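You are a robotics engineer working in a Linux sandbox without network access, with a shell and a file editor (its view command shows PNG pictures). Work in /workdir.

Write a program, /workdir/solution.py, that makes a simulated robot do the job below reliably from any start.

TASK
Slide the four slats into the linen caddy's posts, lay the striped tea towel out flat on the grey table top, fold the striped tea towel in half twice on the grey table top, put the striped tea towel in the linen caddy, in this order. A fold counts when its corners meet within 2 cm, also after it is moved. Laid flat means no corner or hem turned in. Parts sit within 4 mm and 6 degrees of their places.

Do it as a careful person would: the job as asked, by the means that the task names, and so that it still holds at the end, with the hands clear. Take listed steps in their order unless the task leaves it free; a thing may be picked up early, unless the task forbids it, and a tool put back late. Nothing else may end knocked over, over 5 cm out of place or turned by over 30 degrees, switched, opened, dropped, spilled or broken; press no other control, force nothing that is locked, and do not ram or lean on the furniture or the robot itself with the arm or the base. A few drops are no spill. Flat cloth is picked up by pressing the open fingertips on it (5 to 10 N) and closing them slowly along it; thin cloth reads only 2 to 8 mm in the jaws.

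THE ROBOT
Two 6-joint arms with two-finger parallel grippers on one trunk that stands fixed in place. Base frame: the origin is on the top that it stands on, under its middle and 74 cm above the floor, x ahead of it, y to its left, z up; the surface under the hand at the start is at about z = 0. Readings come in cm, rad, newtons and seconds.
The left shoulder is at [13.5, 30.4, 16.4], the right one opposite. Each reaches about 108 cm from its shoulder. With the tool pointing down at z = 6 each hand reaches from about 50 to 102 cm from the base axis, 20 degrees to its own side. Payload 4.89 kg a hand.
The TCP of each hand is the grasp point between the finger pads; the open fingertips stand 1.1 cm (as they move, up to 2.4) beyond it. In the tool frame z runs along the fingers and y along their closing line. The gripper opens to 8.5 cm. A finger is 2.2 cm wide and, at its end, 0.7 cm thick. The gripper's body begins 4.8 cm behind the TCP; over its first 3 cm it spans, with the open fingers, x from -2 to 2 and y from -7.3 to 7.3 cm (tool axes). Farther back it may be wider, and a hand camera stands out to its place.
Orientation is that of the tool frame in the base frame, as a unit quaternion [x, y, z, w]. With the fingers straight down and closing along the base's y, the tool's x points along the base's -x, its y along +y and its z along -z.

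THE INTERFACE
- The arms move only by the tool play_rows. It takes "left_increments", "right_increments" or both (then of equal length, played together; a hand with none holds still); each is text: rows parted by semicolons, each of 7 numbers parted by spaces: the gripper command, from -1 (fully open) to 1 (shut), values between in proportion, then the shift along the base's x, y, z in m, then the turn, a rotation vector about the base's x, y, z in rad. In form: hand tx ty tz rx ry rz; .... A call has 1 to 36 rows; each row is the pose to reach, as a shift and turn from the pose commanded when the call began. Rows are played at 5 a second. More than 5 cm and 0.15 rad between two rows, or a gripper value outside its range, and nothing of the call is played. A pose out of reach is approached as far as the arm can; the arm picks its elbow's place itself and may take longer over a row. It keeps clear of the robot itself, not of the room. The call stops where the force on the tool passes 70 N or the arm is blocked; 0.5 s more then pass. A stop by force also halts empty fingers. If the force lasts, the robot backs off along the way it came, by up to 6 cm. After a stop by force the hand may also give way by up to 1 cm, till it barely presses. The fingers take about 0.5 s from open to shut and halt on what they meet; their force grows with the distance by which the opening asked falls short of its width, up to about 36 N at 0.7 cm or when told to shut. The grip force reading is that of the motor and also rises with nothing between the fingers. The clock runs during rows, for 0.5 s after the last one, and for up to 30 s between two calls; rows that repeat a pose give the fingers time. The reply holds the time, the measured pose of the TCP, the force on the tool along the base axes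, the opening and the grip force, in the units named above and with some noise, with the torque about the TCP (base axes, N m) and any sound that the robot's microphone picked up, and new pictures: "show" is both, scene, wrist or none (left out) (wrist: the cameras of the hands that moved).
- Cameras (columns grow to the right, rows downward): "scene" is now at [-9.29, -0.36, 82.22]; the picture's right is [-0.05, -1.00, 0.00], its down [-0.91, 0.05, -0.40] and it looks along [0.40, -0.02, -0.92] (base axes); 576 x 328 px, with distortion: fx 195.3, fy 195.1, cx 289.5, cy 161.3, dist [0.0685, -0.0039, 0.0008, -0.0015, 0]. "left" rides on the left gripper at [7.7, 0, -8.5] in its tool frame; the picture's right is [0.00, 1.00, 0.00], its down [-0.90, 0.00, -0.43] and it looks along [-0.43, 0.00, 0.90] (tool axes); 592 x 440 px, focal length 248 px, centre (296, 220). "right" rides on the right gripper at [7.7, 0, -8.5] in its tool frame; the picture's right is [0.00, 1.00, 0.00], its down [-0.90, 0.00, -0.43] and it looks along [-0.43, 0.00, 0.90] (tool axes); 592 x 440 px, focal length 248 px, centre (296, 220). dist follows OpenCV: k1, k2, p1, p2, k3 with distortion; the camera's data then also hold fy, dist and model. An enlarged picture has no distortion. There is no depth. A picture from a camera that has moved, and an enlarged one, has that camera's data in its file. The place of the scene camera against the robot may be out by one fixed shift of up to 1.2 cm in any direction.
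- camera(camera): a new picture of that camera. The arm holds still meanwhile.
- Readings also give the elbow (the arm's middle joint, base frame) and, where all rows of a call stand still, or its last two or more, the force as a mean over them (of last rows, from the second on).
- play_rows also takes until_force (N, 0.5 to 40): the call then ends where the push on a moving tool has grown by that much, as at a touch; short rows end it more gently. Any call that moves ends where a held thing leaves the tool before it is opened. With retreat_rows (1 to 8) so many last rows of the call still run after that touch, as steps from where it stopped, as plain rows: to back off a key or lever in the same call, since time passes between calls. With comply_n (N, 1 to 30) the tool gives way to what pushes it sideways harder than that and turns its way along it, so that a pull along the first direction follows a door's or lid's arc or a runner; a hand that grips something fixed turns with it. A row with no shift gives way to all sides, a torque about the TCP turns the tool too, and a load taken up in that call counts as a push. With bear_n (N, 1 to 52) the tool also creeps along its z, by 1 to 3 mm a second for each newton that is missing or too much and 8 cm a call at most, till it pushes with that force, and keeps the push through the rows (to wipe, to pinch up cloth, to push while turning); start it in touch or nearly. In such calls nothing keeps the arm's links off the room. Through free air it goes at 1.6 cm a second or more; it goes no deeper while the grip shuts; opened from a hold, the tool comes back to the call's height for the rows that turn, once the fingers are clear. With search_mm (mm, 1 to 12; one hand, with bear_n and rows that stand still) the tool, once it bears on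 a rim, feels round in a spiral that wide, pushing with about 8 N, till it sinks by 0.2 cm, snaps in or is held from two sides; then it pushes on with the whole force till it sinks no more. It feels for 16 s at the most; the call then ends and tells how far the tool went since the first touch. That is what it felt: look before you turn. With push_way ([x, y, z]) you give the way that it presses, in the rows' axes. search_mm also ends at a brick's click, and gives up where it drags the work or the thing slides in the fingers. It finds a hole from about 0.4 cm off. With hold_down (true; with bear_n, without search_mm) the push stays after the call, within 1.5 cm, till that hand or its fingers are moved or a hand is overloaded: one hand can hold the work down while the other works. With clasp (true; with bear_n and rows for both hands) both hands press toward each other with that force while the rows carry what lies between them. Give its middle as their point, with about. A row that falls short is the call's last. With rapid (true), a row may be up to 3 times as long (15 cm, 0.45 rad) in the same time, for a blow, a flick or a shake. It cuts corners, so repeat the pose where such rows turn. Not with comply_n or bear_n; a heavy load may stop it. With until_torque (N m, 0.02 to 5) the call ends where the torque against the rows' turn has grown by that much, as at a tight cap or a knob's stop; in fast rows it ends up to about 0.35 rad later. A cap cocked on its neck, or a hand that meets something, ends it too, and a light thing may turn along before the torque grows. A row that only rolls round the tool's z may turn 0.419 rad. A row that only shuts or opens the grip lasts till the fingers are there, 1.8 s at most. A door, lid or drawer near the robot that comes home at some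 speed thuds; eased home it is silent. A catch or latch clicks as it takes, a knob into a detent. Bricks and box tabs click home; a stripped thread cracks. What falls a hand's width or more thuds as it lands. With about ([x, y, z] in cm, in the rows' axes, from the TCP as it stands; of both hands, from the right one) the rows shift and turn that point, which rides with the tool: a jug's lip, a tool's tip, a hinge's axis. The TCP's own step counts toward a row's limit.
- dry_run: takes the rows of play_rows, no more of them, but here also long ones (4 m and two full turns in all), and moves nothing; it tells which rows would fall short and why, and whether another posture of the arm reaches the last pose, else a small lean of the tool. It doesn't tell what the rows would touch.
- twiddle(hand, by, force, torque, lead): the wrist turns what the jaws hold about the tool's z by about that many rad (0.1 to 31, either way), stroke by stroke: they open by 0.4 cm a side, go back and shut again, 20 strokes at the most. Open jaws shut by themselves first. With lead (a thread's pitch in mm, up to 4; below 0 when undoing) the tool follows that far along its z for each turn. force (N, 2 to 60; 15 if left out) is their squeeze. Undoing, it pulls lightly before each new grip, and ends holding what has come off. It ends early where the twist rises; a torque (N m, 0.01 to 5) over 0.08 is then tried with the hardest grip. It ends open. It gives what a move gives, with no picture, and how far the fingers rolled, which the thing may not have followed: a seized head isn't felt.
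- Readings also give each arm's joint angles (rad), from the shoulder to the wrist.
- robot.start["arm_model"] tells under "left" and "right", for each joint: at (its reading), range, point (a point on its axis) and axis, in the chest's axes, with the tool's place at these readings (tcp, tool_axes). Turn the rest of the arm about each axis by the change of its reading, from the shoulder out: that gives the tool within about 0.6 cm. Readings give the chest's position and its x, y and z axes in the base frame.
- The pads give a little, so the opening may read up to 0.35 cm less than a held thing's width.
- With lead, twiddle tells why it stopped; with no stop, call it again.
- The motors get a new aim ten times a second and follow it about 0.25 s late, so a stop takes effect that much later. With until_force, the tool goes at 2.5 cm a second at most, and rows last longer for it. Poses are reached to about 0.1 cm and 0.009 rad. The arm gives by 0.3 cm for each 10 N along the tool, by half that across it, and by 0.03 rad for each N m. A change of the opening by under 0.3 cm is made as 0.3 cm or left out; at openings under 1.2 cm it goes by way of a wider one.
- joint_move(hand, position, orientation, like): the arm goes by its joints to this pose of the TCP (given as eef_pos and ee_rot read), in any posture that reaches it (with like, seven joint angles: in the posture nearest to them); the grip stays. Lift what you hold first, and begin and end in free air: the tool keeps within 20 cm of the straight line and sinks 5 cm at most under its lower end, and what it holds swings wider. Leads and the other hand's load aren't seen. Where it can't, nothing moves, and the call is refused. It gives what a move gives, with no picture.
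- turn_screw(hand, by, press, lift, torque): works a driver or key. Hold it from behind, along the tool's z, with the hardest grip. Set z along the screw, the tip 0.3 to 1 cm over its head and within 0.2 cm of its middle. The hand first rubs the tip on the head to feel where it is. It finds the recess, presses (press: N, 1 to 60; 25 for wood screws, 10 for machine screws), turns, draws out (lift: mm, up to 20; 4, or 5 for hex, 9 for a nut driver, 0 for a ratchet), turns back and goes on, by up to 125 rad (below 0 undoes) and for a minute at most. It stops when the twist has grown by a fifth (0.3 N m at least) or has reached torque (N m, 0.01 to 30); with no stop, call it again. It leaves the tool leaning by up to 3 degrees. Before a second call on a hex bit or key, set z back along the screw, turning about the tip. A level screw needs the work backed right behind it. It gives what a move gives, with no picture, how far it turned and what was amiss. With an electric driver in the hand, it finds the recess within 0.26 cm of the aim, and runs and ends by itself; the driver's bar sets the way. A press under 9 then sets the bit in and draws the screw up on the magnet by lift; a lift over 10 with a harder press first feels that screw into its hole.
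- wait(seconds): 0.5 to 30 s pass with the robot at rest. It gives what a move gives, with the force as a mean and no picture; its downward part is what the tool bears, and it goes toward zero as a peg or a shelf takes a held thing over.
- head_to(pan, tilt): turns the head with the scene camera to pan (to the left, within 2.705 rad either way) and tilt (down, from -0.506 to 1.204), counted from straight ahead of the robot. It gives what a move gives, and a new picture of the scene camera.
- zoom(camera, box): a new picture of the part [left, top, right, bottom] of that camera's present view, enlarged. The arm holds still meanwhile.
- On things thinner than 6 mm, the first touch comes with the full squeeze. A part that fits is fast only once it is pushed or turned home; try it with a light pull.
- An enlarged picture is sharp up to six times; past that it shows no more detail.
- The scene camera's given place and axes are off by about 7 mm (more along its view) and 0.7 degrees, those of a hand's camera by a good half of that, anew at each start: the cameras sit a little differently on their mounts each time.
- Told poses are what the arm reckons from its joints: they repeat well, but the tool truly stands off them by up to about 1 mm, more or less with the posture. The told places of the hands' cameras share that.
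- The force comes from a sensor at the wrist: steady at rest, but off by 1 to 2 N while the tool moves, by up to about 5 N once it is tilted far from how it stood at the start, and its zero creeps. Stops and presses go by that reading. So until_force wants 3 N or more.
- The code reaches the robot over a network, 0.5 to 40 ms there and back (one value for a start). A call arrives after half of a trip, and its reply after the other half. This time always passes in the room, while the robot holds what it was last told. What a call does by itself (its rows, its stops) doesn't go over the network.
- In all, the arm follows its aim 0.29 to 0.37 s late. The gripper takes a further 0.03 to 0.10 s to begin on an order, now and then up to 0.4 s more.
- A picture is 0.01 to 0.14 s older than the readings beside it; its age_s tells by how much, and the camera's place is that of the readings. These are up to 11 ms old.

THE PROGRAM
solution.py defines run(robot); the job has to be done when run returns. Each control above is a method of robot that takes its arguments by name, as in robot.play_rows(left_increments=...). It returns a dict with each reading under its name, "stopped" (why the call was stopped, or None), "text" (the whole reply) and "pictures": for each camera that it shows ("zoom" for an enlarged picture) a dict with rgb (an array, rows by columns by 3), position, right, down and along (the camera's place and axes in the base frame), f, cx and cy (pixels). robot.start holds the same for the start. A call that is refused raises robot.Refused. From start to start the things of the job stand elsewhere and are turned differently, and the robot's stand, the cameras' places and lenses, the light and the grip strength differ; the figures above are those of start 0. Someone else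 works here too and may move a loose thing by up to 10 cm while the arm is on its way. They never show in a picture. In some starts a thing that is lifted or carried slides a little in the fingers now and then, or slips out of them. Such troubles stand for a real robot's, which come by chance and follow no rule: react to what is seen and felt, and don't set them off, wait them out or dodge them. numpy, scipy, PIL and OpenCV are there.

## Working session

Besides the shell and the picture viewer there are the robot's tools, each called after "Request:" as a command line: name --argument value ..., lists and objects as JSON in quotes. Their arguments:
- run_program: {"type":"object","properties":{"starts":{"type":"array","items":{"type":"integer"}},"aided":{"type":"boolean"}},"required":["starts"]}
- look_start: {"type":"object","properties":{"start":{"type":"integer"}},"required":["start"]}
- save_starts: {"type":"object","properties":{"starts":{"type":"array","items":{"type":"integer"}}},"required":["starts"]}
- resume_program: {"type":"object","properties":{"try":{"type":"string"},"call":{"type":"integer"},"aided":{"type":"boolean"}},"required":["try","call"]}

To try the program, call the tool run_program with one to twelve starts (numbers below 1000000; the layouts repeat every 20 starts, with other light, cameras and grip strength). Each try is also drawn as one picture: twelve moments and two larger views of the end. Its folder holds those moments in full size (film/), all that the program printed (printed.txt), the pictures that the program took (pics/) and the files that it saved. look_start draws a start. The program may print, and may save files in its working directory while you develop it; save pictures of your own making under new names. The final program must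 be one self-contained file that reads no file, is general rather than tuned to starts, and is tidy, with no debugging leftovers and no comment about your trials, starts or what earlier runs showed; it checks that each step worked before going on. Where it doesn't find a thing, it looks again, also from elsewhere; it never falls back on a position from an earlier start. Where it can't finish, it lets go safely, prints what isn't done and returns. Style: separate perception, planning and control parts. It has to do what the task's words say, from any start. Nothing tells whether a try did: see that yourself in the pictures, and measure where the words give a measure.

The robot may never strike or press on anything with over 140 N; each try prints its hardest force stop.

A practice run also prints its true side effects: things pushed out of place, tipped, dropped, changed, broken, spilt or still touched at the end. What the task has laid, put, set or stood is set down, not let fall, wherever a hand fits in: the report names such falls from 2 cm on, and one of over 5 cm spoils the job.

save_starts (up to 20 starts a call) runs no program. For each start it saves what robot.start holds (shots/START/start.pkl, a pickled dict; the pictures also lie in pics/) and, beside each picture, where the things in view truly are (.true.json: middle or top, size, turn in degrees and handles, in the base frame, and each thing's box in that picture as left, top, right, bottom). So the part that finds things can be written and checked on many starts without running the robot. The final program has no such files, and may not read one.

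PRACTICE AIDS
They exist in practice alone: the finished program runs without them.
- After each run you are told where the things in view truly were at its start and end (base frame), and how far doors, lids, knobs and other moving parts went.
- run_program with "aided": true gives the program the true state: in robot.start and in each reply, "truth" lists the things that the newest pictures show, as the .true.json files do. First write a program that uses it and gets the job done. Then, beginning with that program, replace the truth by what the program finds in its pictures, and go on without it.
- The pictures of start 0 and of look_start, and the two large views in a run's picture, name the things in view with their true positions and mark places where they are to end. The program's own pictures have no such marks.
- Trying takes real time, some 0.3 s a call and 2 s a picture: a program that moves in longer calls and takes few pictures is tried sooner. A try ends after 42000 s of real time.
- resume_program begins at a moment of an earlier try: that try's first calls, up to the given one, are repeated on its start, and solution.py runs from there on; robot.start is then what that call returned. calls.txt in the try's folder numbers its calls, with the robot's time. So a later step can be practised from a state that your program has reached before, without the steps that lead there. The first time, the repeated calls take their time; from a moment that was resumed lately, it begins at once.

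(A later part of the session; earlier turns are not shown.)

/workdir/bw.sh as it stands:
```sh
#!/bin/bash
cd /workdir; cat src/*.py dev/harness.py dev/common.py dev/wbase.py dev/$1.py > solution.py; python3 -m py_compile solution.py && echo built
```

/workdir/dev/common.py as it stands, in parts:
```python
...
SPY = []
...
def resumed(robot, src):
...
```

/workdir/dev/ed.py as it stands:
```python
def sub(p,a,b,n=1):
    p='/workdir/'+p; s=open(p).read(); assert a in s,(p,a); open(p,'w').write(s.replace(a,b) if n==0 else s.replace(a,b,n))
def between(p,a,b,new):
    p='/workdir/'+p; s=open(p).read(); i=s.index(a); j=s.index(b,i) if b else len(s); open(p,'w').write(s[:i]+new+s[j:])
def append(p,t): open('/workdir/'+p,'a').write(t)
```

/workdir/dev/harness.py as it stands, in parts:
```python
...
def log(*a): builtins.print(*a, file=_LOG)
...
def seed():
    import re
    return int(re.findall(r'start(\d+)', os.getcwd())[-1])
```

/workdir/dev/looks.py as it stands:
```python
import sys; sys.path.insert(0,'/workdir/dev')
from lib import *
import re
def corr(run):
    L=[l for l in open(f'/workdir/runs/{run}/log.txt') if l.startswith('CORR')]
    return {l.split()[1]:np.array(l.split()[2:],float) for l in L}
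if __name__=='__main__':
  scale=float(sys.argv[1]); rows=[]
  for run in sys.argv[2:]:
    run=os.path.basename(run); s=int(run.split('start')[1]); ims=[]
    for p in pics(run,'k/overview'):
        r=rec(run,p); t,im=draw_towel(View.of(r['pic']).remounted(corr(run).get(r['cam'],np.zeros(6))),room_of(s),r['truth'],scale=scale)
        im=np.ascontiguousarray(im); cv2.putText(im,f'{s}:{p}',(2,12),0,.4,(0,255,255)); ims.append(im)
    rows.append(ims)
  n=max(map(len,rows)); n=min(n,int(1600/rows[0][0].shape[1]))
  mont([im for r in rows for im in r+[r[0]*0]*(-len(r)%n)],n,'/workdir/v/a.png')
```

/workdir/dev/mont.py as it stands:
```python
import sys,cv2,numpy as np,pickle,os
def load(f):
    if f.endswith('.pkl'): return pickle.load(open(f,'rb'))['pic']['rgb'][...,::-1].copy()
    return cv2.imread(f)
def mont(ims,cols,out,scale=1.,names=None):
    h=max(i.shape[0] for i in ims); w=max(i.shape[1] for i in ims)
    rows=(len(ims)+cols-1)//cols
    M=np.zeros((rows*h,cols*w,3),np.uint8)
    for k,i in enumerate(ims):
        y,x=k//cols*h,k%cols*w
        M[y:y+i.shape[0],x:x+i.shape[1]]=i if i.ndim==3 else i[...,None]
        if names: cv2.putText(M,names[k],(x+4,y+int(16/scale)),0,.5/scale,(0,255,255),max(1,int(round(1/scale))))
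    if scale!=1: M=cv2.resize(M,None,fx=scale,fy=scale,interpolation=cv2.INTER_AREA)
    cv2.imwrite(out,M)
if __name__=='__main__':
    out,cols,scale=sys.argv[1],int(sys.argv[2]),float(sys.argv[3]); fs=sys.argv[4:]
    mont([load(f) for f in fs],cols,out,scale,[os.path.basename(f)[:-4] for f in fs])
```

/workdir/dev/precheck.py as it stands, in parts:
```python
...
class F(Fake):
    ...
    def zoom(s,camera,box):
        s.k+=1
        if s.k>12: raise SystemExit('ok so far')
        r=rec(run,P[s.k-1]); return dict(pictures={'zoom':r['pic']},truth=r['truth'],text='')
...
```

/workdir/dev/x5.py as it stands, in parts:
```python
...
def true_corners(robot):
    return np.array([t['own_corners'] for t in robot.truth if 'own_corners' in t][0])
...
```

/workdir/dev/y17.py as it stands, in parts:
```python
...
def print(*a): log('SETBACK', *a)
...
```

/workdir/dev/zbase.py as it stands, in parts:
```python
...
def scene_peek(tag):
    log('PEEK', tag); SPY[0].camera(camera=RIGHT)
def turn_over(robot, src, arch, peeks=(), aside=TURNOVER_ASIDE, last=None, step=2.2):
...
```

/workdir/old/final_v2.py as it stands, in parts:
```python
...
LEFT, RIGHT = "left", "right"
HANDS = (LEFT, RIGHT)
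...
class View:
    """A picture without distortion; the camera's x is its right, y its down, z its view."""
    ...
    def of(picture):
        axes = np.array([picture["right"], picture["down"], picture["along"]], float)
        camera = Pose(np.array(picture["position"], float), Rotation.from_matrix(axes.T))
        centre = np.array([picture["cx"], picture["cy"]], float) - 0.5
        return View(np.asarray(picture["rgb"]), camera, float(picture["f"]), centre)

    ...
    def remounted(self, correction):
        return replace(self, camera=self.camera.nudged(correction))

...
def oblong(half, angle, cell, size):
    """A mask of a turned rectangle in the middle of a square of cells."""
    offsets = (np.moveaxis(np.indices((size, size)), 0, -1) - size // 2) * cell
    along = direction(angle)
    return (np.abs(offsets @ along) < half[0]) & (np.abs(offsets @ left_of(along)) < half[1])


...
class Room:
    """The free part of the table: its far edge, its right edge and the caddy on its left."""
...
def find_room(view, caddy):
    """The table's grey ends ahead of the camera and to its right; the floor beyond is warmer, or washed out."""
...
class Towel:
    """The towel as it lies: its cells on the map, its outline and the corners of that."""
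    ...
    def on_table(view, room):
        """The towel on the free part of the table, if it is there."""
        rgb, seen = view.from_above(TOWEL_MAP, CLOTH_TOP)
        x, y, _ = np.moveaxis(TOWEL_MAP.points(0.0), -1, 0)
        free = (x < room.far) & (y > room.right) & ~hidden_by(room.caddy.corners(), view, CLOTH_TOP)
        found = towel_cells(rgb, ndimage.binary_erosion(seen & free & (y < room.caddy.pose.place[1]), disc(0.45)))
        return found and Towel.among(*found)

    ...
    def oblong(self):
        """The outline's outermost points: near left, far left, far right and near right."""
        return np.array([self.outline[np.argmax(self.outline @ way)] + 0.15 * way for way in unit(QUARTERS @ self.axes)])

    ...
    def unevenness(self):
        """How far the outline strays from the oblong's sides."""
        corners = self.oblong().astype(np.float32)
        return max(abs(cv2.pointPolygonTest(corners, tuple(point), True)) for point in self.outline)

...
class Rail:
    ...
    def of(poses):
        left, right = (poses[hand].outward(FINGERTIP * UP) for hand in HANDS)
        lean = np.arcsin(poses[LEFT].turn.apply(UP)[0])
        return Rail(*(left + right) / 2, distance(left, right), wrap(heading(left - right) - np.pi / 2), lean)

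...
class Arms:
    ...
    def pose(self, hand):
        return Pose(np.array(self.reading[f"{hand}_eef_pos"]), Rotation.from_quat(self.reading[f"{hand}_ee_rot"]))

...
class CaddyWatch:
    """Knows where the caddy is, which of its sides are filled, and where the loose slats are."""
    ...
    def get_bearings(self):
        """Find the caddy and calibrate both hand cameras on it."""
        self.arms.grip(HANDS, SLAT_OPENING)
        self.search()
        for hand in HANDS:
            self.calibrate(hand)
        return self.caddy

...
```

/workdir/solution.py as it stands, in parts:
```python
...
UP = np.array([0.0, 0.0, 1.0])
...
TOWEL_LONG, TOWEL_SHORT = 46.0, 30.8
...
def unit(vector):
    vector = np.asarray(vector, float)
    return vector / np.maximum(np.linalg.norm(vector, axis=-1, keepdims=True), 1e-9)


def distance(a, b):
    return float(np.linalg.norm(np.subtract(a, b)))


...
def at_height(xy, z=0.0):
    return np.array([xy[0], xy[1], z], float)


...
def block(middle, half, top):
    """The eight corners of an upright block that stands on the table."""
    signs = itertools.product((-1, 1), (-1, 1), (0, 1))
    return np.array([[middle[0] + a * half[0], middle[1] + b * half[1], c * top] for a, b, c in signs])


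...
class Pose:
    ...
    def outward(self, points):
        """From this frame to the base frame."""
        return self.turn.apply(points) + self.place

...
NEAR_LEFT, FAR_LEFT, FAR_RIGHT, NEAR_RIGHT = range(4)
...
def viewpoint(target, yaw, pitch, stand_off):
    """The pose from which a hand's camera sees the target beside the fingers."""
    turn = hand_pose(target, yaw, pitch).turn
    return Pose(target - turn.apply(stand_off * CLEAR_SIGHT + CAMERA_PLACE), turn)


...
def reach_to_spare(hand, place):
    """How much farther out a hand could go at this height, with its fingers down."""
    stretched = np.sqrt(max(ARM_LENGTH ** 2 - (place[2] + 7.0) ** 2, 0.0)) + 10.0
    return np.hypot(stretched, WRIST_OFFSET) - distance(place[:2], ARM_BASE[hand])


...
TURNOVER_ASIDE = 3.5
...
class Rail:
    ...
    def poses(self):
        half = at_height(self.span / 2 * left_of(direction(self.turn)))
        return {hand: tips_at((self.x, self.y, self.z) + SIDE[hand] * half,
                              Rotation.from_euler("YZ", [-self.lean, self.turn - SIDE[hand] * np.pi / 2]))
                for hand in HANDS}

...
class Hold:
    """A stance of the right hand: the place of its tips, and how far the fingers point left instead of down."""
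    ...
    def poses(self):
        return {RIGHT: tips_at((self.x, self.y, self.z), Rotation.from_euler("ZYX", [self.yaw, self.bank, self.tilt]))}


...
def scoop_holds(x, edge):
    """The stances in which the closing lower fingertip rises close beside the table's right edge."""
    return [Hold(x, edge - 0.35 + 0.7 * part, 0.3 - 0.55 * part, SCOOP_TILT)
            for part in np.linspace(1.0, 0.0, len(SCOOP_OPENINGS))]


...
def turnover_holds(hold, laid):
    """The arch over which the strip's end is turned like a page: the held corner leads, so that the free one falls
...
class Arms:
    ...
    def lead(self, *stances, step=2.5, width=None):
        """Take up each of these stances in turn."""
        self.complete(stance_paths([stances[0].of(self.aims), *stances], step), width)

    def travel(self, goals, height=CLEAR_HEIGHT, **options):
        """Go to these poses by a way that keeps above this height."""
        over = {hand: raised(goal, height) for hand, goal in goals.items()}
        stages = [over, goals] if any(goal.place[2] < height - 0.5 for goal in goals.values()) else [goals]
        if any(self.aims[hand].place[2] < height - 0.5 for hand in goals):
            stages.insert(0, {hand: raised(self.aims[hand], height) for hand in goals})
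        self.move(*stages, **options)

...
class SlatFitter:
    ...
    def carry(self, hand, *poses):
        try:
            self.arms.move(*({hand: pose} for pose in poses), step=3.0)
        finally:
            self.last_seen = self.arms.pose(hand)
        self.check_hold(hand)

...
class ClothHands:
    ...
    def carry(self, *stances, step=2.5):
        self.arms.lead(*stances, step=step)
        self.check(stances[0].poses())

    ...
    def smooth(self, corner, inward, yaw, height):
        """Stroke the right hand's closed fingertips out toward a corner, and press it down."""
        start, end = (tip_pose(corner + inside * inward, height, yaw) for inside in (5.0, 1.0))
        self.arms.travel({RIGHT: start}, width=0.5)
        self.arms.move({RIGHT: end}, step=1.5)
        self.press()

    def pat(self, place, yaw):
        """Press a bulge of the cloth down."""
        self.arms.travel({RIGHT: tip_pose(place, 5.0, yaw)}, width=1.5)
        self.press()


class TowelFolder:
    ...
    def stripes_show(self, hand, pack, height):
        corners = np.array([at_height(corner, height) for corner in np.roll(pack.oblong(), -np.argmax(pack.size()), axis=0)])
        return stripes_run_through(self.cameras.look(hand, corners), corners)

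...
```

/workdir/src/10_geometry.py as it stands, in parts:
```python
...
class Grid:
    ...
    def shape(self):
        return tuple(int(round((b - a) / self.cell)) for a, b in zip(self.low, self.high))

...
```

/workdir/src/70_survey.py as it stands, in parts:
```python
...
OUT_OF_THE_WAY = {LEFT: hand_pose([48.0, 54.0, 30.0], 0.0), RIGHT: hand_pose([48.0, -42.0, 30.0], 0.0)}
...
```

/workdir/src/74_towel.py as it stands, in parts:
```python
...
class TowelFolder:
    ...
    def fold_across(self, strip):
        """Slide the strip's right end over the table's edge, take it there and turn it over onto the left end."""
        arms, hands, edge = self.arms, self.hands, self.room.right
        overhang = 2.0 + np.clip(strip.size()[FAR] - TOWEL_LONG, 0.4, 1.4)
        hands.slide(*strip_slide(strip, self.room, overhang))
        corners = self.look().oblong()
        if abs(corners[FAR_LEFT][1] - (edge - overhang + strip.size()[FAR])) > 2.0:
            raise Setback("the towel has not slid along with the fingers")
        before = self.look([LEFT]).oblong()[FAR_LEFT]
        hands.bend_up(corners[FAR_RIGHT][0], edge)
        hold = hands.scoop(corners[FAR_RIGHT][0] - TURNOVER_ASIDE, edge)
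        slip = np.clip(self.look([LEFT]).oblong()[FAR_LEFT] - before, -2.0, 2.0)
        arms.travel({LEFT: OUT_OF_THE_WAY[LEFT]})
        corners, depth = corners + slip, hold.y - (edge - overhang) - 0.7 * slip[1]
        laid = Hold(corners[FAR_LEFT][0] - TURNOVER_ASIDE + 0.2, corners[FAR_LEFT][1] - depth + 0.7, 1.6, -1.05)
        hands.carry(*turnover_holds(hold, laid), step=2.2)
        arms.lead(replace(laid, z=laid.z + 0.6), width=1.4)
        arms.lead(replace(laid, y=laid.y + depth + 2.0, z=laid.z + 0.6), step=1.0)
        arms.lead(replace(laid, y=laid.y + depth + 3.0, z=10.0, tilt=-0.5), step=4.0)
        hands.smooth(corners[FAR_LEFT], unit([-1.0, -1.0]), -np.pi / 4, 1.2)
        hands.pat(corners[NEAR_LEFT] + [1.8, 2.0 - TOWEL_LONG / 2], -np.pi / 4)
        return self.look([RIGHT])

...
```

```bash
cd /workdir; cat dev/smoke.py | head -50; cat dev/wbase.py; cat runs/117_start312/pics/259_zoom.json
```

```text
from looks import *
import lib
class Fake:
    class Refused(Exception): pass
    def __init__(s):
        s.start=pickle.load(open('/workdir/shots/2/start.pkl','rb')); s.r={k:v for k,v in s.start.items() if k!='pictures'}; s.r['text']=''; s.r['stopped']=None; s.t=0
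    def play_rows(s,**kw):
        for h in HANDS:
            if h+'_increments' in kw:
                R=np.array([r.split() for r in kw[h+'_increments'].split(';')],float); assert len(R)<=36 and np.abs(R[:,0]).max()<=1
                D=np.diff(np.r_[np.zeros((1,7)),R],axis=0); rot=Rotation.from_rotvec(np.r_[np.zeros((1,3)),R[:,4:]])
                assert np.linalg.norm(D[:,1:4],axis=1).max()<=.05 and (rot[1:]*rot[:-1].inv()).magnitude().max()<=.15,'step'
                s.r[h+'_eef_pos']=list(np.array(s.r[h+'_eef_pos'])+100*R[-1,1:4]); s.r[h+'_ee_rot']=list((rot[-1]*Rotation.from_quat(s.r[h+'_ee_rot'])).as_quat()); s.r[h+'_opening']=max((1-R[-1,0])*4.25,.3)
                if reach_to_spare(h,np.array(s.r[h+'_eef_pos']))<0: print('far',h,s.r[h+'_eef_pos'])
        s.t+=len(R)*.2+.7; return dict(s.r)
    def wait(s,seconds): s.t+=seconds+.5; return dict(s.r)
def towel(run,p):
    r=rec(run,p); return Towel.on_table(View.of(r['pic']).remounted(corr(run)[r['cam']]),room_of(int(run.split('start')[1])))
if __name__=='__main__':
  for run,ps in (('057_start62',(283,302,326)),('056_start44',(235,254,273))):
    rb=Fake(); arms=Arms(rb); cams=Cameras(rb,arms); cams.look=lambda *a:None; w=CaddyWatch(arms,cams); f=TowelFolder(arms,cams,w); f.room=room_of(int(run[-2:])); w.caddy=f.room.caddy
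    T=[towel(run,p) for p in ps]
    f.hands.touch=lambda h: arms.shift([h],-1.5*UP); f.hands.tighten=lambda s:42.5; f.look=lambda *a:T[1]; w.measure=lambda:None; f.look_into_caddy=lambda:None
    lib.TUNE.update(low=1.3,keep=1.0,arch=[(0.2,10,.6),(.5,18,0,0,-.3)]); e=hem_ends(T[0],f.room); f.take_hem(e); f.lay_out(); f.smooth_corners(T[0]); T[0].lies_flat=lambda:False; f.smooth_corners(T[0]); print(rb.t); f.fold_lengthwise(T[0]); print(rb.t); f.fold_across(T[1]); print(rb.t); f.stow(T[2]); print(rb.t, arms.aims[RIGHT].place)
    for t,c,i in ((T[1],FAR_RIGHT,5),(T[2],FAR_LEFT,7)): print(t.oblong().round(1).tolist(),[(p.place,p.yaw) for p in edge_slide(t,c,i,(50,-73))])
    print([[p.place.round() for p in w.viewpoints(h)][:4] for h in HANDS])
def shot(tag, cams=('right', 'scene')):
    s, c = SPY[0], SPY[1]; p = np.array(s.last['right_eef_pos'])
    log('PEEK', tag)
    for cam in cams:
        if cam == 'scene': c.look('scene', np.r_[block(p - [-5, 4, p[2] / 2], (14, 16), 0), [p + [0, 0, 3]]])
        else: s.camera(camera=cam)
def watch_from_right(arms, caddy):
    pass
def stow_try(robot, src, ways, aside=STOW_ASIDE, peeks=False, end=None):
    arms, cams, watch, f = resumed(robot, src); hands = f.hands; edge = f.room.right; caddy = watch.caddy
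    B = ways[0][5] if len(ways[0]) > 5 else 0.0
    hold = hands.scoop(f.room.far - 26.0 + aside, edge)
    log('TEST', dict(ways=ways, aside=aside))
    hands.carry(Hold(hold.x, edge + 5.0, 10.0, 0.6, 0.0, B / 2), Hold(hold.x, edge + 14.0, 29.0, 0.0, 0.0, B))
    def H(w):
        h = caddy_hold(caddy, *w[:4]); return replace(h, yaw=h.yaw + (w[4] if len(w) > 4 else 0), bank=w[5] if len(w) > 5 else 0)
    hands.carry(H(ways[0]), step=3.0)
    if peeks:
        shot(0)
        for k, w in enumerate(ways[1:]): hands.carry(H(w), step=2.0); shot(k + 1)
    else: hands.carry(*map(H, ways[1:]), step=2.0)
    along, across = ways[-1][:2]; rest = ways[-1][4:]
    arms.grip([RIGHT], 1.8)
    arms.lead(H((along - 2.0, across, 6.0, 0.4, *rest)), step=1.5)
    arms.lead(caddy_hold(caddy, along - 2.0, across, 11.0), step=1.5, width=PINCH_OPENING)
    spot = caddy_hold(caddy, along - 2.0, across + aside, 0.0)
    hands.smooth(np.array([spot.x, spot.y]), direction(spot.yaw + np.pi / 4), spot.yaw, CADDY_FLOOR + 1.2)
    if end: end(arms, hands, caddy)
    pack = f.look_into_caddy(); ok = f.stripes_show(LEFT, pack, CADDY_FLOOR + 1.0); c = true_corners(SPY[0])
    print('RESULT stripes', ok, 'spread %.1f' % np.linalg.norm(c[:, None] - c, axis=-1).max(), 'top', [t['top_z'] for t in SPY[0].truth if 'own_corners' in t], pack.size())
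NOW = [(16, -2.4, 29, .4), (15, -2.4, 16, .4), (3, 3.9, 8, .5), (-4, 6.3, 5.2, .5), (-8, 4.8, 3.4, .4)]
import re, ast
def logged_strip(robot, src):
    """the strip as it is now"""
def side_shot(tag, cams=('scene',)):
    s, c = SPY[0], SPY[1]; log('PEEK', tag); y = SPY[2]
    for cam in cams:
        if cam == 'scene': c.look('scene', np.r_[block(y + [-9, -15], (11, 21), 0), block(y + [-9, -15], (6, 12), 12)])
        else: s.camera(camera=cam)
ARCH = [(0.04, 0.7, 4.0, 0.84, 0.12, -0.31), (0.16, 3.2, 7.5, 0.0, 0.45, -0.45), (0.35, 7.0, 12.4, -0.3, 0.57, -0.43),
        (0.59, 9.0, 13.6, -0.64, 0.56, -0.28), (0.81, 8.6, 9.4, -0.97, 0.46, -0.14),
        (0.94, 4.0, 5.2, -1.05, 0.19, -0.05), (0.97, 0.0, 3.2, -1.05, 0.0, 0.0)]
def fold_try(robot, src, arch=ARCH, peeks=(), aside=TURNOVER_ASIDE, first=None, after=None, held=False, offset=(0.3, 0.9)):
    arms, cams, watch, f = resumed(robot, src); hands = f.hands; edge = f.room.right
    strip = f.look()
    if first: first(arms, hands, strip); strip = f.look()
    overhang = 2.0 + np.clip(strip.size()[FAR] - TOWEL_LONG, 0.4, 1.4)
    hands.slide(*edge_slide(strip, FAR_RIGHT, 5.3, (strip.oblong()[FAR_LEFT][0], edge - overhang)))
    corners = f.look().oblong()
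    hands.bend_up(corners[FAR_RIGHT][0], edge)
    hold = hands.scoop(corners[FAR_RIGHT][0] - aside, edge)
    log('STATE', repr(dict(corners=corners.tolist(), hold=[float(v) for v in astuple(hold)], depth=float(hold.y - (edge - overhang)), n=SPY[0].n)))
    turn_try(arms, hands, f, corners, hold, hold.y - (edge - overhang), arch, peeks, aside, after, offset)
def held_try(robot, src, arch=ARCH, peeks=(), after=None, offset=(0.3, 0.9), aside=TURNOVER_ASIDE, **k):
    arms, cams, watch, f = resumed(robot, src); arms.widths[RIGHT] = 0.0
    st = [ast.literal_eval(l[6:]) for l in open('/workdir/runs/%s_start%d/log.txt' % (src, seed())) if l.startswith('STATE')][0]
    turn_try(arms, f.hands, f, np.array(st['corners']), Hold(*st['hold']), st['depth'], arch, peeks, aside, after, offset, **k)
def turn_try(arms, hands, f, corners, hold, depth, arch, peeks, aside, after, offset, step=2.2):
    SPY.append(corners[FAR_LEFT])
    laid = Hold(corners[FAR_LEFT][0] - aside + offset[0], corners[FAR_LEFT][1] - depth + offset[1], 1.6, -1.05)
    holds = [Hold(blend(hold, laid, a[0]).x - a[1], blend(hold, laid, a[0]).y, *a[2:]) for a in arch] + [laid]
    log('TEST', dict(arch=arch)); k = 0
    for p in list(peeks) + [len(holds) - 1]:
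        hands.carry(*holds[k:p + 1], step=step); k = p + 1
        if peeks: side_shot(p, ('scene', 'right'))
    arms.lead(replace(laid, z=laid.z + 0.6), width=1.4)
    arms.lead(replace(laid, y=laid.y + depth + 2.0, z=laid.z + 0.6), step=1.0)
    arms.lead(replace(laid, y=laid.y + depth + 3.0, z=10.0, tilt=-0.5), step=4.0)
    hands.smooth(corners[FAR_LEFT], unit([-1.0, -1.0]), -np.pi / 4, 1.2)
    hands.pat(corners[NEAR_LEFT] + [1.8, 2.0 - TOWEL_LONG / 2], -np.pi / 4)
    def result():
        pack = f.look([RIGHT]); ok = f.stripes_show(RIGHT, pack, 1.0); c = true_corners(SPY[0])
        print('RESULT stripes', ok, 'spread %.1f' % np.linalg.norm(c[:, None] - c, axis=-1).max(), 'top', [t['top_z'] for t in SPY[0].truth if 'own_corners' in t], pack.size()); return pack
    pack = result()
    if after: after(arms, hands, pack, corners); result()
{"position": [44.62, -33.67, 53.96], "right": [-0.0059, 1.0, 0.0041], "down": [0.9516, 0.0043, 0.3072], "along": [0.3072, 0.0056, -0.9516], "f": 291.3, "cx": 331.9, "cy": 258.9, "age_s": 0.047}
```

```bash
cd /workdir; cat > dev/derive.py <<'E'
"""derive camera corrections, caddy and room of an unaided run from its pictures; writes log.txt for resumed()"""
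import sys,glob,cv2,numpy as np,runpy,json,pickle,os
S=runpy.run_path('/workdir/old/final_v2.py'); globals().update({k:v for k,v in S.items() if not k.startswith('__')})
np.set_printoptions(precision=1,suppress=True,linewidth=200)
def pic_of(f):
    j=json.load(open(f[:-4]+'.json')); j['rgb']=cv2.imread(f)[...,::-1].copy(); return j
def zooms(run): return sorted(glob.glob(f'/workdir/runs/{run}/pics/*zoom.png'),key=lambda f:int(os.path.basename(f).split('_')[0]))
class A:
    def __getattr__(s,n): return lambda *a,**k:None
def derive(run):
    z=zooms(run); it=iter(z)
    class C:
        corrections={h:np.zeros(6) for h in ('left','right','scene')}
        def look(s,name,points): return View.of(pic_of(next(it))).remounted(s.corrections[name])
    cams=C(); w=CaddyWatch(A(),cams); w.get_bearings()
    return cams.corrections,w.caddy,z
if __name__=='__main__':
  for run in sys.argv[1:]:
    corr,caddy,z=derive(run)
    V=lambda k,h:View.of(pic_of(z[k])).remounted(corr[h])
    room=find_room(V(-9,RIGHT),caddy)
    with open(f'/workdir/runs/{run}/log.txt','w') as o:
        for h in HANDS: print('CORR',h,*corr[h],file=o)
        print('CADDY',*caddy.pose.place,caddy.pose.yaw,file=o); print('find_room Room(%.3f, %.3f'%(room.far,room.right),file=o)
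        print(run,round(room.far,1),round(room.right,1))
        for k,h in ((-9,RIGHT),(-8,RIGHT),(-7,LEFT),(-6,LEFT),(-5,RIGHT)):
            t=Towel.on_table(V(k,h),room); print('  ',z[k][-12:-9],t.oblong().ravel(), round(t.unevenness(),1)); print('OBLONG',k,t.oblong().tolist(),file=o)
E
for s in 312 313 314 315 316 317 318 319 320 321 322 323; do python3 dev/derive.py 117_start$s > /tmp/d$s.txt & done; wait; cat /tmp/d3??.txt
```

```text
117_start312 71.7 -70.9
   251 [ 54.   -7.5  69.4  -8.9  69.  -54.8  53.3 -54.1] 1.1
   259 [ 45.5 -26.3  61.1 -27.3  61.4 -70.4  45.2 -70.4] 1.1
   262 [ 45.3 -26.6  61.  -27.3  61.2 -70.3  45.3 -70.4] 3.6
   277 [ 45.4 -27.2  61.2 -27.8  61.7 -70.4  39.1 -70.4] 5.6
   296 [ 45.4 -26.7  63.  -27.2  62.6 -50.1  45.4 -49.1] 1.0
117_start313 66.5 -70.6
   530 [ 49.  -12.9  64.7 -14.2  64.5 -60.   48.9 -59.9] 0.7
   538 [ 46.  -25.8  62.  -26.9  62.  -70.1  45.8 -70.1] 0.5
   541 [ 46.  -25.8  61.9 -27.   61.3 -70.1  45.6 -70. ] 0.9
   555 [ 46.  -26.1  61.9 -27.2  62.  -70.1  45.8 -70.1] 0.7
   573 [ 46.7 -25.6  62.1 -26.7  62.6 -49.9  47.1 -48.3] 0.8
117_start314 71.6 -70.9
   256 [ 52.2  -6.8  68.3  -7.3  69.2 -53.5  53.8 -53.5] 0.7
   265 [ 46.  -25.8  62.  -26.5  62.3 -70.3  46.2 -70.3] 0.5
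   268 [ 45.9 -26.   61.9 -26.7  62.3 -70.3  46.3 -70.3] 1.1
   283 [ 46.  -26.   61.9 -26.8  62.3 -70.4  46.3 -70.4] 0.7
   302 [ 46.1 -25.8  61.9 -25.7  62.7 -49.3  47.7 -47.7] 1.2
117_start315 66.5 -70.7
   253 [ 48.6 -12.1  64.4 -13.1  64.1 -59.3  48.5 -59. ] 0.8
   261 [ 46.6 -25.8  62.6 -26.8  62.4 -70.3  46.5 -70.2] 0.6
   264 [ 46.7 -26.   62.6 -26.8  62.  -68.9  46.6 -70.3] 2.6
   280 [ 46.7 -25.9  62.6 -26.9  62.4 -70.2  46.6 -70.3] 0.6
   299 [ 46.7 -25.8  62.8 -26.9  63.7 -49.8  47.7 -48.4] 0.8
117_start316 66.8 -70.6
   851 [ 49.2 -14.   64.8 -13.5  64.6 -59.9  49.  -60.9] 0.7
   859 [ 47.2 -26.9  62.8 -26.3  62.7 -70.   46.8 -70.1] 0.5
   862 [ 47.1 -27.   62.5 -26.1  62.4 -69.8  46.7 -70.1] 1.3
   876 [ 47.1 -27.3  62.5 -26.3  62.7 -70.1  46.5 -70.1] 0.5
   894 [ 48.3 -25.9  65.  -26.8  62.5 -49.3  46.4 -47.9] 0.8
117_start317 66.6 -70.9
   346 [ 48.2 -12.6  63.9 -13.7  64.1 -60.1  48.5 -59.3] 0.6
   354 [ 46.3 -25.8  62.  -27.   62.3 -70.4  46.1 -70.4] 0.6
   357 [ 46.4 -26.1  62.  -27.3  61.5 -69.1  46.2 -70.3] 1.1
   372 [ 46.4 -26.5  61.8 -27.3  62.6 -70.3  46.5 -70.3] 0.5
   390 [ 46.1 -26.2  62.1 -26.8  63.  -49.6  46.4 -49.4] 0.6
117_start318 66.9 -70.7
   350 [ 49.7 -12.3  65.  -13.9  65.1 -60.1  48.8 -59.2] 0.6
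   358 [ 46.9 -25.5  62.4 -26.9  62.1 -70.2  45.9 -70.2] 0.4
   361 [ 47.  -26.   62.2 -27.   61.8 -68.9  45.9 -70.2] 2.9
   376 [ 46.8 -26.2  62.2 -27.2  62.1 -70.2  46.  -70.1] 0.5
   394 [ 46.8 -25.7  62.8 -26.5  62.8 -49.4  46.5 -48.7] 0.5
117_start319 66.8 -70.7
   348 [ 49.5 -11.8  65.1 -12.9  64.2 -59.1  49.2 -58.6] 1.0
   356 [ 46.1 -26.   62.  -26.7  62.3 -70.2  46.4 -70.2] 0.8
   359 [ 46.4 -26.2  61.9 -26.8  60.5 -70.3  46.6 -70.3] 1.8
   374 [ 46.3 -26.3  62.  -26.9  62.3 -70.3  46.4 -70.2] 7.0
   393 [ 46.3 -25.8  62.5 -26.9  63.  -49.7  47.7 -48.4] 0.7
117_start320 66.6 -60.7
   511 [ 49.1 -10.6  64.7 -11.9  64.5 -57.6  48.8 -57.7] 0.7
   518 [ 47.8 -15.9  63.5 -17.   63.6 -60.2  47.9 -60.2] 0.8
   522 [ 47.9 -15.8  63.3 -17.1  64.2 -60.2  46.9 -60.2] 1.1
   536 [ 47.8 -16.1  63.3 -17.   66.  -60.3  43.5 -60.2] 3.6
   555 [ 47.9 -16.   64.  -16.1  64.4 -39.5  48.3 -38. ] 0.6
117_start321 66.5 -70.6
   253 [ 47.2 -11.4  62.9 -12.   63.8 -58.4  48.3 -58.5] 0.9
   261 [ 46.4 -25.7  62.4 -26.4  62.7 -70.   46.8 -70.1] 0.6
   264 [ 46.6 -25.8  62.5 -26.7  62.7 -69.2  46.7 -70. ] 2.2
   279 [ 46.7 -25.7  62.4 -26.6  62.6 -70.   46.8 -70. ] 0.6
   298 [ 46.8 -25.4  62.7 -26.3  63.3 -49.4  48.2 -48.1] 0.9
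117_start322 66.6 -70.7
   252 [ 48.8 -11.8  64.7 -12.7  64.2 -59.1  48.8 -58.7] 0.9
   260 [ 46.1 -26.   62.2 -26.8  62.4 -70.2  46.5 -70.3] 0.6
   263 [ 46.2 -25.9  62.  -26.7  61.9 -69.6  46.4 -70.2] 0.8
   279 [ 46.2 -25.9  62.  -26.6  62.6 -70.3  51.9 -70.3] 4.6
   297 [ 46.3 -25.7  62.  -26.3  63.1 -49.7  47.5 -48.2] 0.7
117_start323 66.6 -70.7
   252 [ 46.9 -11.9  62.6 -12.4  64.1 -58.6  48.5 -58.4] 1.0
   260 [ 46.1 -25.8  62.1 -26.9  62.1 -70.3  46.4 -70.2] 0.9
   263 [ 46.  -26.   62.2 -27.   61.9 -69.4  46.3 -70.3] 2.2
   278 [ 46.2 -26.6  62.2 -27.4  62.5 -70.3  46.4 -70.2] 0.9
   297 [ 46.2 -26.5  63.2 -27.1  63.7 -49.8  48.1 -47.9] 1.0
```

```bash
cd /workdir; cat > dev/wA.py <<'E'
def tr(tag, y=None):
    SPY[1].look('scene', block(SPY[2] + [-7, -8], (11, 14), 6)); c = true_corners(SPY[0])
    print('TRUE', SPY[0].n, tag, c.tolist(), 'spread %.1f' % np.linalg.norm(c[:, None] - c, axis=-1).max())
def state(src):
    O = {int(l.split()[1]): np.array(ast.literal_eval(l.split(None, 2)[2])) for l in open('/workdir/runs/%s_start%d/log.txt' % (src, seed())) if l.startswith('OBLONG')}
    return O
def go(robot):
    arms, cams, watch, f = resumed(robot, '117'); hands = f.hands; edge = f.room.right; arms.widths[RIGHT] = 0.0
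    O = state('117'); corners = O[-8]; slip = np.clip(O[-6][FAR_LEFT] - O[-7][FAR_LEFT], -2, 2)
    overhang = 2.0 + np.clip(distance(O[-9][1], O[-9][2]) - TOWEL_LONG, 0.4, 1.4)
    hold = scoop_holds(corners[FAR_RIGHT][0] - TURNOVER_ASIDE, edge)[-1]; arms.aims[RIGHT] = hold.poses()[RIGHT]
    SPY.append(corners[FAR_LEFT]); tr('held')
    corners, depth = corners + slip, hold.y - (edge - overhang) - 0.7 * slip[1]
    arms.travel({LEFT: viewpoint(at_height(corners[FAR_LEFT] + [-4, -2]), -np.pi / 2 - 0.3, -0.5, 34.0)})
    def see(tag): tr(tag); cams.look(LEFT, block(corners[FAR_LEFT] + [-6, -3], (11, 8), 6))
    laid = Hold(corners[FAR_LEFT][0] - TURNOVER_ASIDE + 0.2, corners[FAR_LEFT][1] - depth + 0.7, 1.6, -1.05)
    hands.carry(*turnover_holds(hold, laid), step=2.2); see('laid')
    arms.lead(replace(laid, z=laid.z + 0.6), width=1.4); see('opened')
    arms.lead(replace(laid, y=laid.y + depth + 2.0, z=laid.z + 0.6), step=1.0); see('out')
    arms.lead(replace(laid, y=laid.y + depth + 3.0, z=10.0, tilt=-0.5), step=4.0); see('up')
    hands.smooth(corners[FAR_LEFT], unit([-1.0, -1.0]), -np.pi / 4, 1.2); see('smoothed')
    hands.pat(corners[NEAR_LEFT] + [1.8, 2.0 - TOWEL_LONG / 2], -np.pi / 4)
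    pack = f.look([RIGHT]); f.stripes_show(RIGHT, pack, 1.0); tr('end')
E
./bw.sh wA; python3 - <<'E'
import runpy,os,numpy as np
os.makedirs('/tmp/099_start1',exist_ok=True); os.chdir('/tmp/099_start1')
S=runpy.run_path('/workdir/solution.py'); globals().update({k:v for k,v in S.items() if not k.startswith('__')})
for c in ([57,-29],[58.5,-28]):
    p=viewpoint(at_height(c), -np.pi / 2 - 0.3, -0.5, 34.0); print(p.place, p.turn.apply(UP), reach_to_spare(LEFT,p.place), p.outward([0,0,-21]))
E
```

```text
built
[ 59.88 -19.68  23.29] [-0.14 -0.46 -0.88] 3.223074136250503 [ 62.86 -10.06  41.72]
[ 61.38 -18.68  23.29] [-0.14 -0.46 -0.88] 2.9698037633697822 [64.36 -9.06 41.72]
```

```bash
cd /workdir; python3 - <<'E'
import sys; sys.path.insert(0,'dev')
from ed import *
sub('dev/wA.py',"    arms.travel({LEFT: viewpoint(at_height(corners[FAR_LEFT] + [-4, -2]), -np.pi / 2 - 0.3, -0.5, 34.0)})\n","    arms.travel({LEFT: OUT_OF_THE_WAY[LEFT]})\n")
sub('dev/wA.py',"cams.look(LEFT, block(corners[FAR_LEFT] + [-6, -3], (11, 8), 6))","SPY[0].camera(camera=RIGHT)")
E
./bw.sh wA
```

```text
built
```

Request:
resume_program --try "117_start312" --call 237 --aided true

```text
start 312: the program ran to its end; ended at 487 s after 34 calls; force stops 0; side effects: none; picture: runs/118_start312/film.png
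truly, at the start (base frame, cm): linen caddy middle [50.5, 7.5, 3.2], turned 90.0 degrees; long green slat middle [52.8, 23.3, 3.3], turned 177.0 degrees; short green slat middle [52.9, 26.7, 3.3], turned 177.0 degrees; short green slat middle [53.1, 30.1, 3.3], turned 177.0 degrees; long green slat middle [53.3, 33.5, 3.3], turned 177.0 degrees; striped tea towel middle [49.3, -27.4, 2.1], its own corners [[37.4, -29.8, 0.1], [40.9, -20.3, 0.1], [46.0, -20.1, 0.1], [58.1, -34.0, 0.1]], 21% lying open; grey table top top [32.0, -11.0, 0.0], turned 90.0 degrees; linen caddy top [50.5, 7.5, 0.8], turned 90.0 degrees; slat rack middle [53.0, 28.4, 1.1], turned 87.0 degrees
truly, at the end (base frame, cm): linen caddy middle [50.5, 7.5, 3.2], turned 90.0 degrees; long green slat middle [50.6, -3.5, 3.3], turned -180.0 degrees; short green slat middle [64.4, 7.4, 3.3], turned 90.0 degrees; short green slat middle [36.5, 7.3, 3.3], turned 90.0 degrees; long green slat middle [50.6, 18.5, 3.3], turned -180.0 degrees; striped tea towel middle [53.6, -38.4, 0.5], its own corners [[61.2, -28.2, 0.4], [61.6, -28.1, 1.2], [61.1, -27.7, 0.1], [61.4, -27.9, 0.2]], 27% lying open; grey table top top [32.0, -11.0, 0.0], turned 90.0 degrees; linen caddy top [50.5, 7.5, 0.8], turned 90.0 degrees; slat rack middle [53.0, 28.4, 1.1], turned 87.0 degrees
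TRUE 5 held [[60.8, -73.1, 1.1], [61.2, -72.7, 0.1], [60.8, -27.5, 0.1], [61.2, -27.9, 0.2]] spread 45.6
TRUE 9 laid [[60.6, -28.1, 1.8], [61.5, -28.5, 2.3], [61.1, -27.7, 0.1], [61.5, -27.9, 0.2]] spread 2.4
TRUE 12 opened [[60.9, -28.3, 1.7], [61.6, -28.5, 2.3], [61.1, -27.7, 0.1], [61.4, -27.9, 0.2]] spread 2.4
TRUE 15 out [[61.2, -28.2, 0.4], [61.6, -28.2, 1.1], [61.1, -27.7, 0.1], [61.5, -27.9, 0.2]] spread 1.2
TRUE 18 up [[61.2, -28.2, 0.4], [61.6, -28.2, 1.1], [61.1, -27.7, 0.1], [61.5, -27.9, 0.2]] spread 1.2
TRUE 24 smoothed [[61.2, -28.2, 0.4], [61.6, -28.2, 1.1], [61.1, -27.7, 0.1], [61.5, -27.9, 0.2]] spread 1.2
TRUE 34 end [[61.2, -28.2, 0.4], [61.6, -28.1, 1.2], [61.1, -27.7, 0.1], [61.4, -27.9, 0.2]] spread 1.3
```

Request:
resume_program --try "117_start316" --call 812 --aided true

```text
start 316: the program ran to its end; ended at 1832 s after 34 calls; force stops 0; side effects: none; picture: runs/119_start316/film.png
truly, at the start (base frame, cm): linen caddy middle [45.5, 7.5, 3.2], turned 90.0 degrees; long green slat middle [46.4, 24.2, 3.3], turned 180.0 degrees; short green slat middle [46.4, 27.6, 3.3], turned 180.0 degrees; short green slat middle [46.4, 31.0, 3.3], turned 180.0 degrees; long green slat middle [46.5, 34.4, 3.3], turned 180.0 degrees; striped tea towel middle [44.3, -27.4, 2.1], its own corners [[32.4, -29.8, 0.1], [35.9, -20.3, 0.1], [41.0, -20.1, 0.1], [53.1, -34.0, 0.1]], 21% lying open; grey table top top [27.0, -11.0, 0.0], turned 90.0 degrees; linen caddy top [45.5, 7.5, 0.8], turned 90.0 degrees; slat rack middle [46.4, 29.3, 1.1], turned 90.0 degrees
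truly, at the end (base frame, cm): linen caddy middle [45.5, 7.5, 3.2], turned 90.0 degrees; long green slat middle [45.5, -3.5, 3.3], turned 180.0 degrees; short green slat middle [59.5, 7.5, 3.3], turned 90.0 degrees; short green slat middle [31.6, 7.6, 3.3], turned 90.0 degrees; long green slat middle [45.4, 18.4, 3.3], turned -180.0 degrees; striped tea towel middle [55.3, -37.2, 0.5], its own corners [[64.7, -26.9, 0.1], [64.7, -27.4, 0.4], [61.9, -26.4, 0.4], [62.6, -26.7, 1.4]], 27% lying open; grey table top top [27.0, -11.0, 0.0], turned 90.0 degrees; linen caddy top [45.5, 7.5, 0.8], turned 90.0 degrees; slat rack middle [46.4, 29.3, 1.1], turned 90.0 degrees
TRUE 5 held [[62.5, -26.4, 0.1], [62.5, -27.0, 0.4], [61.9, -72.4, 0.9], [62.4, -72.3, 0.1]] spread 46.0
TRUE 9 laid [[64.7, -26.9, 0.1], [64.7, -27.4, 0.4], [62.0, -26.5, 1.6], [62.6, -26.9, 2.6]] spread 3.3
TRUE 12 opened [[64.7, -26.9, 0.1], [64.7, -27.4, 0.4], [61.9, -26.5, 1.7], [62.4, -26.9, 2.8]] spread 3.5
TRUE 15 out [[64.7, -26.9, 0.1], [64.7, -27.4, 0.4], [61.9, -26.4, 0.4], [62.5, -26.6, 1.5]] spread 3.0
TRUE 18 up [[64.7, -26.9, 0.1], [64.7, -27.4, 0.4], [61.9, -26.4, 0.4], [62.5, -26.6, 1.5]] spread 3.0
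TRUE 24 smoothed [[64.7, -26.9, 0.1], [64.7, -27.4, 0.4], [61.9, -26.4, 0.4], [62.6, -26.6, 1.4]] spread 3.0
TRUE 34 end [[64.7, -26.9, 0.1], [64.7, -27.4, 0.4], [61.9, -26.4, 0.4], [62.6, -26.7, 1.4]] spread 3.0
```

```bash
cd /workdir; cat > /tmp/v.py <<'E'
import sys,glob,cv2,numpy as np
sys.path.insert(0,'dev')
from mont import mont
ims=[];names=[]
for run in sys.argv[2:]:
    for f in sorted(glob.glob(f'runs/{run}/pics/*.png'))[int(sys.argv[1]):]:
        im=cv2.imread(f); s=min(460/im.shape[1],340/im.shape[0]); ims.append(cv2.resize(im,None,fx=s,fy=s)); names.append(run[:3]+' '+f.split('/')[-1][:-4])
mont(ims,4,'v/a.png',1.,names)
E
python3 /tmp/v.py 6 119_start316; ls runs/119_start316/pics | grep png | tr '\n' ' '
```

```text
877_zoom.png 879_left.png 880_right.png 881_scene.png 882_zoom.png 886_zoom.png 887_right.png 889_zoom.png 890_right.png 892_zoom.png 893_right.png 895_zoom.png 896_right.png 901_zoom.png 902_right.png 909_zoom.png 910_zoom.png 911_zoom.png 
```

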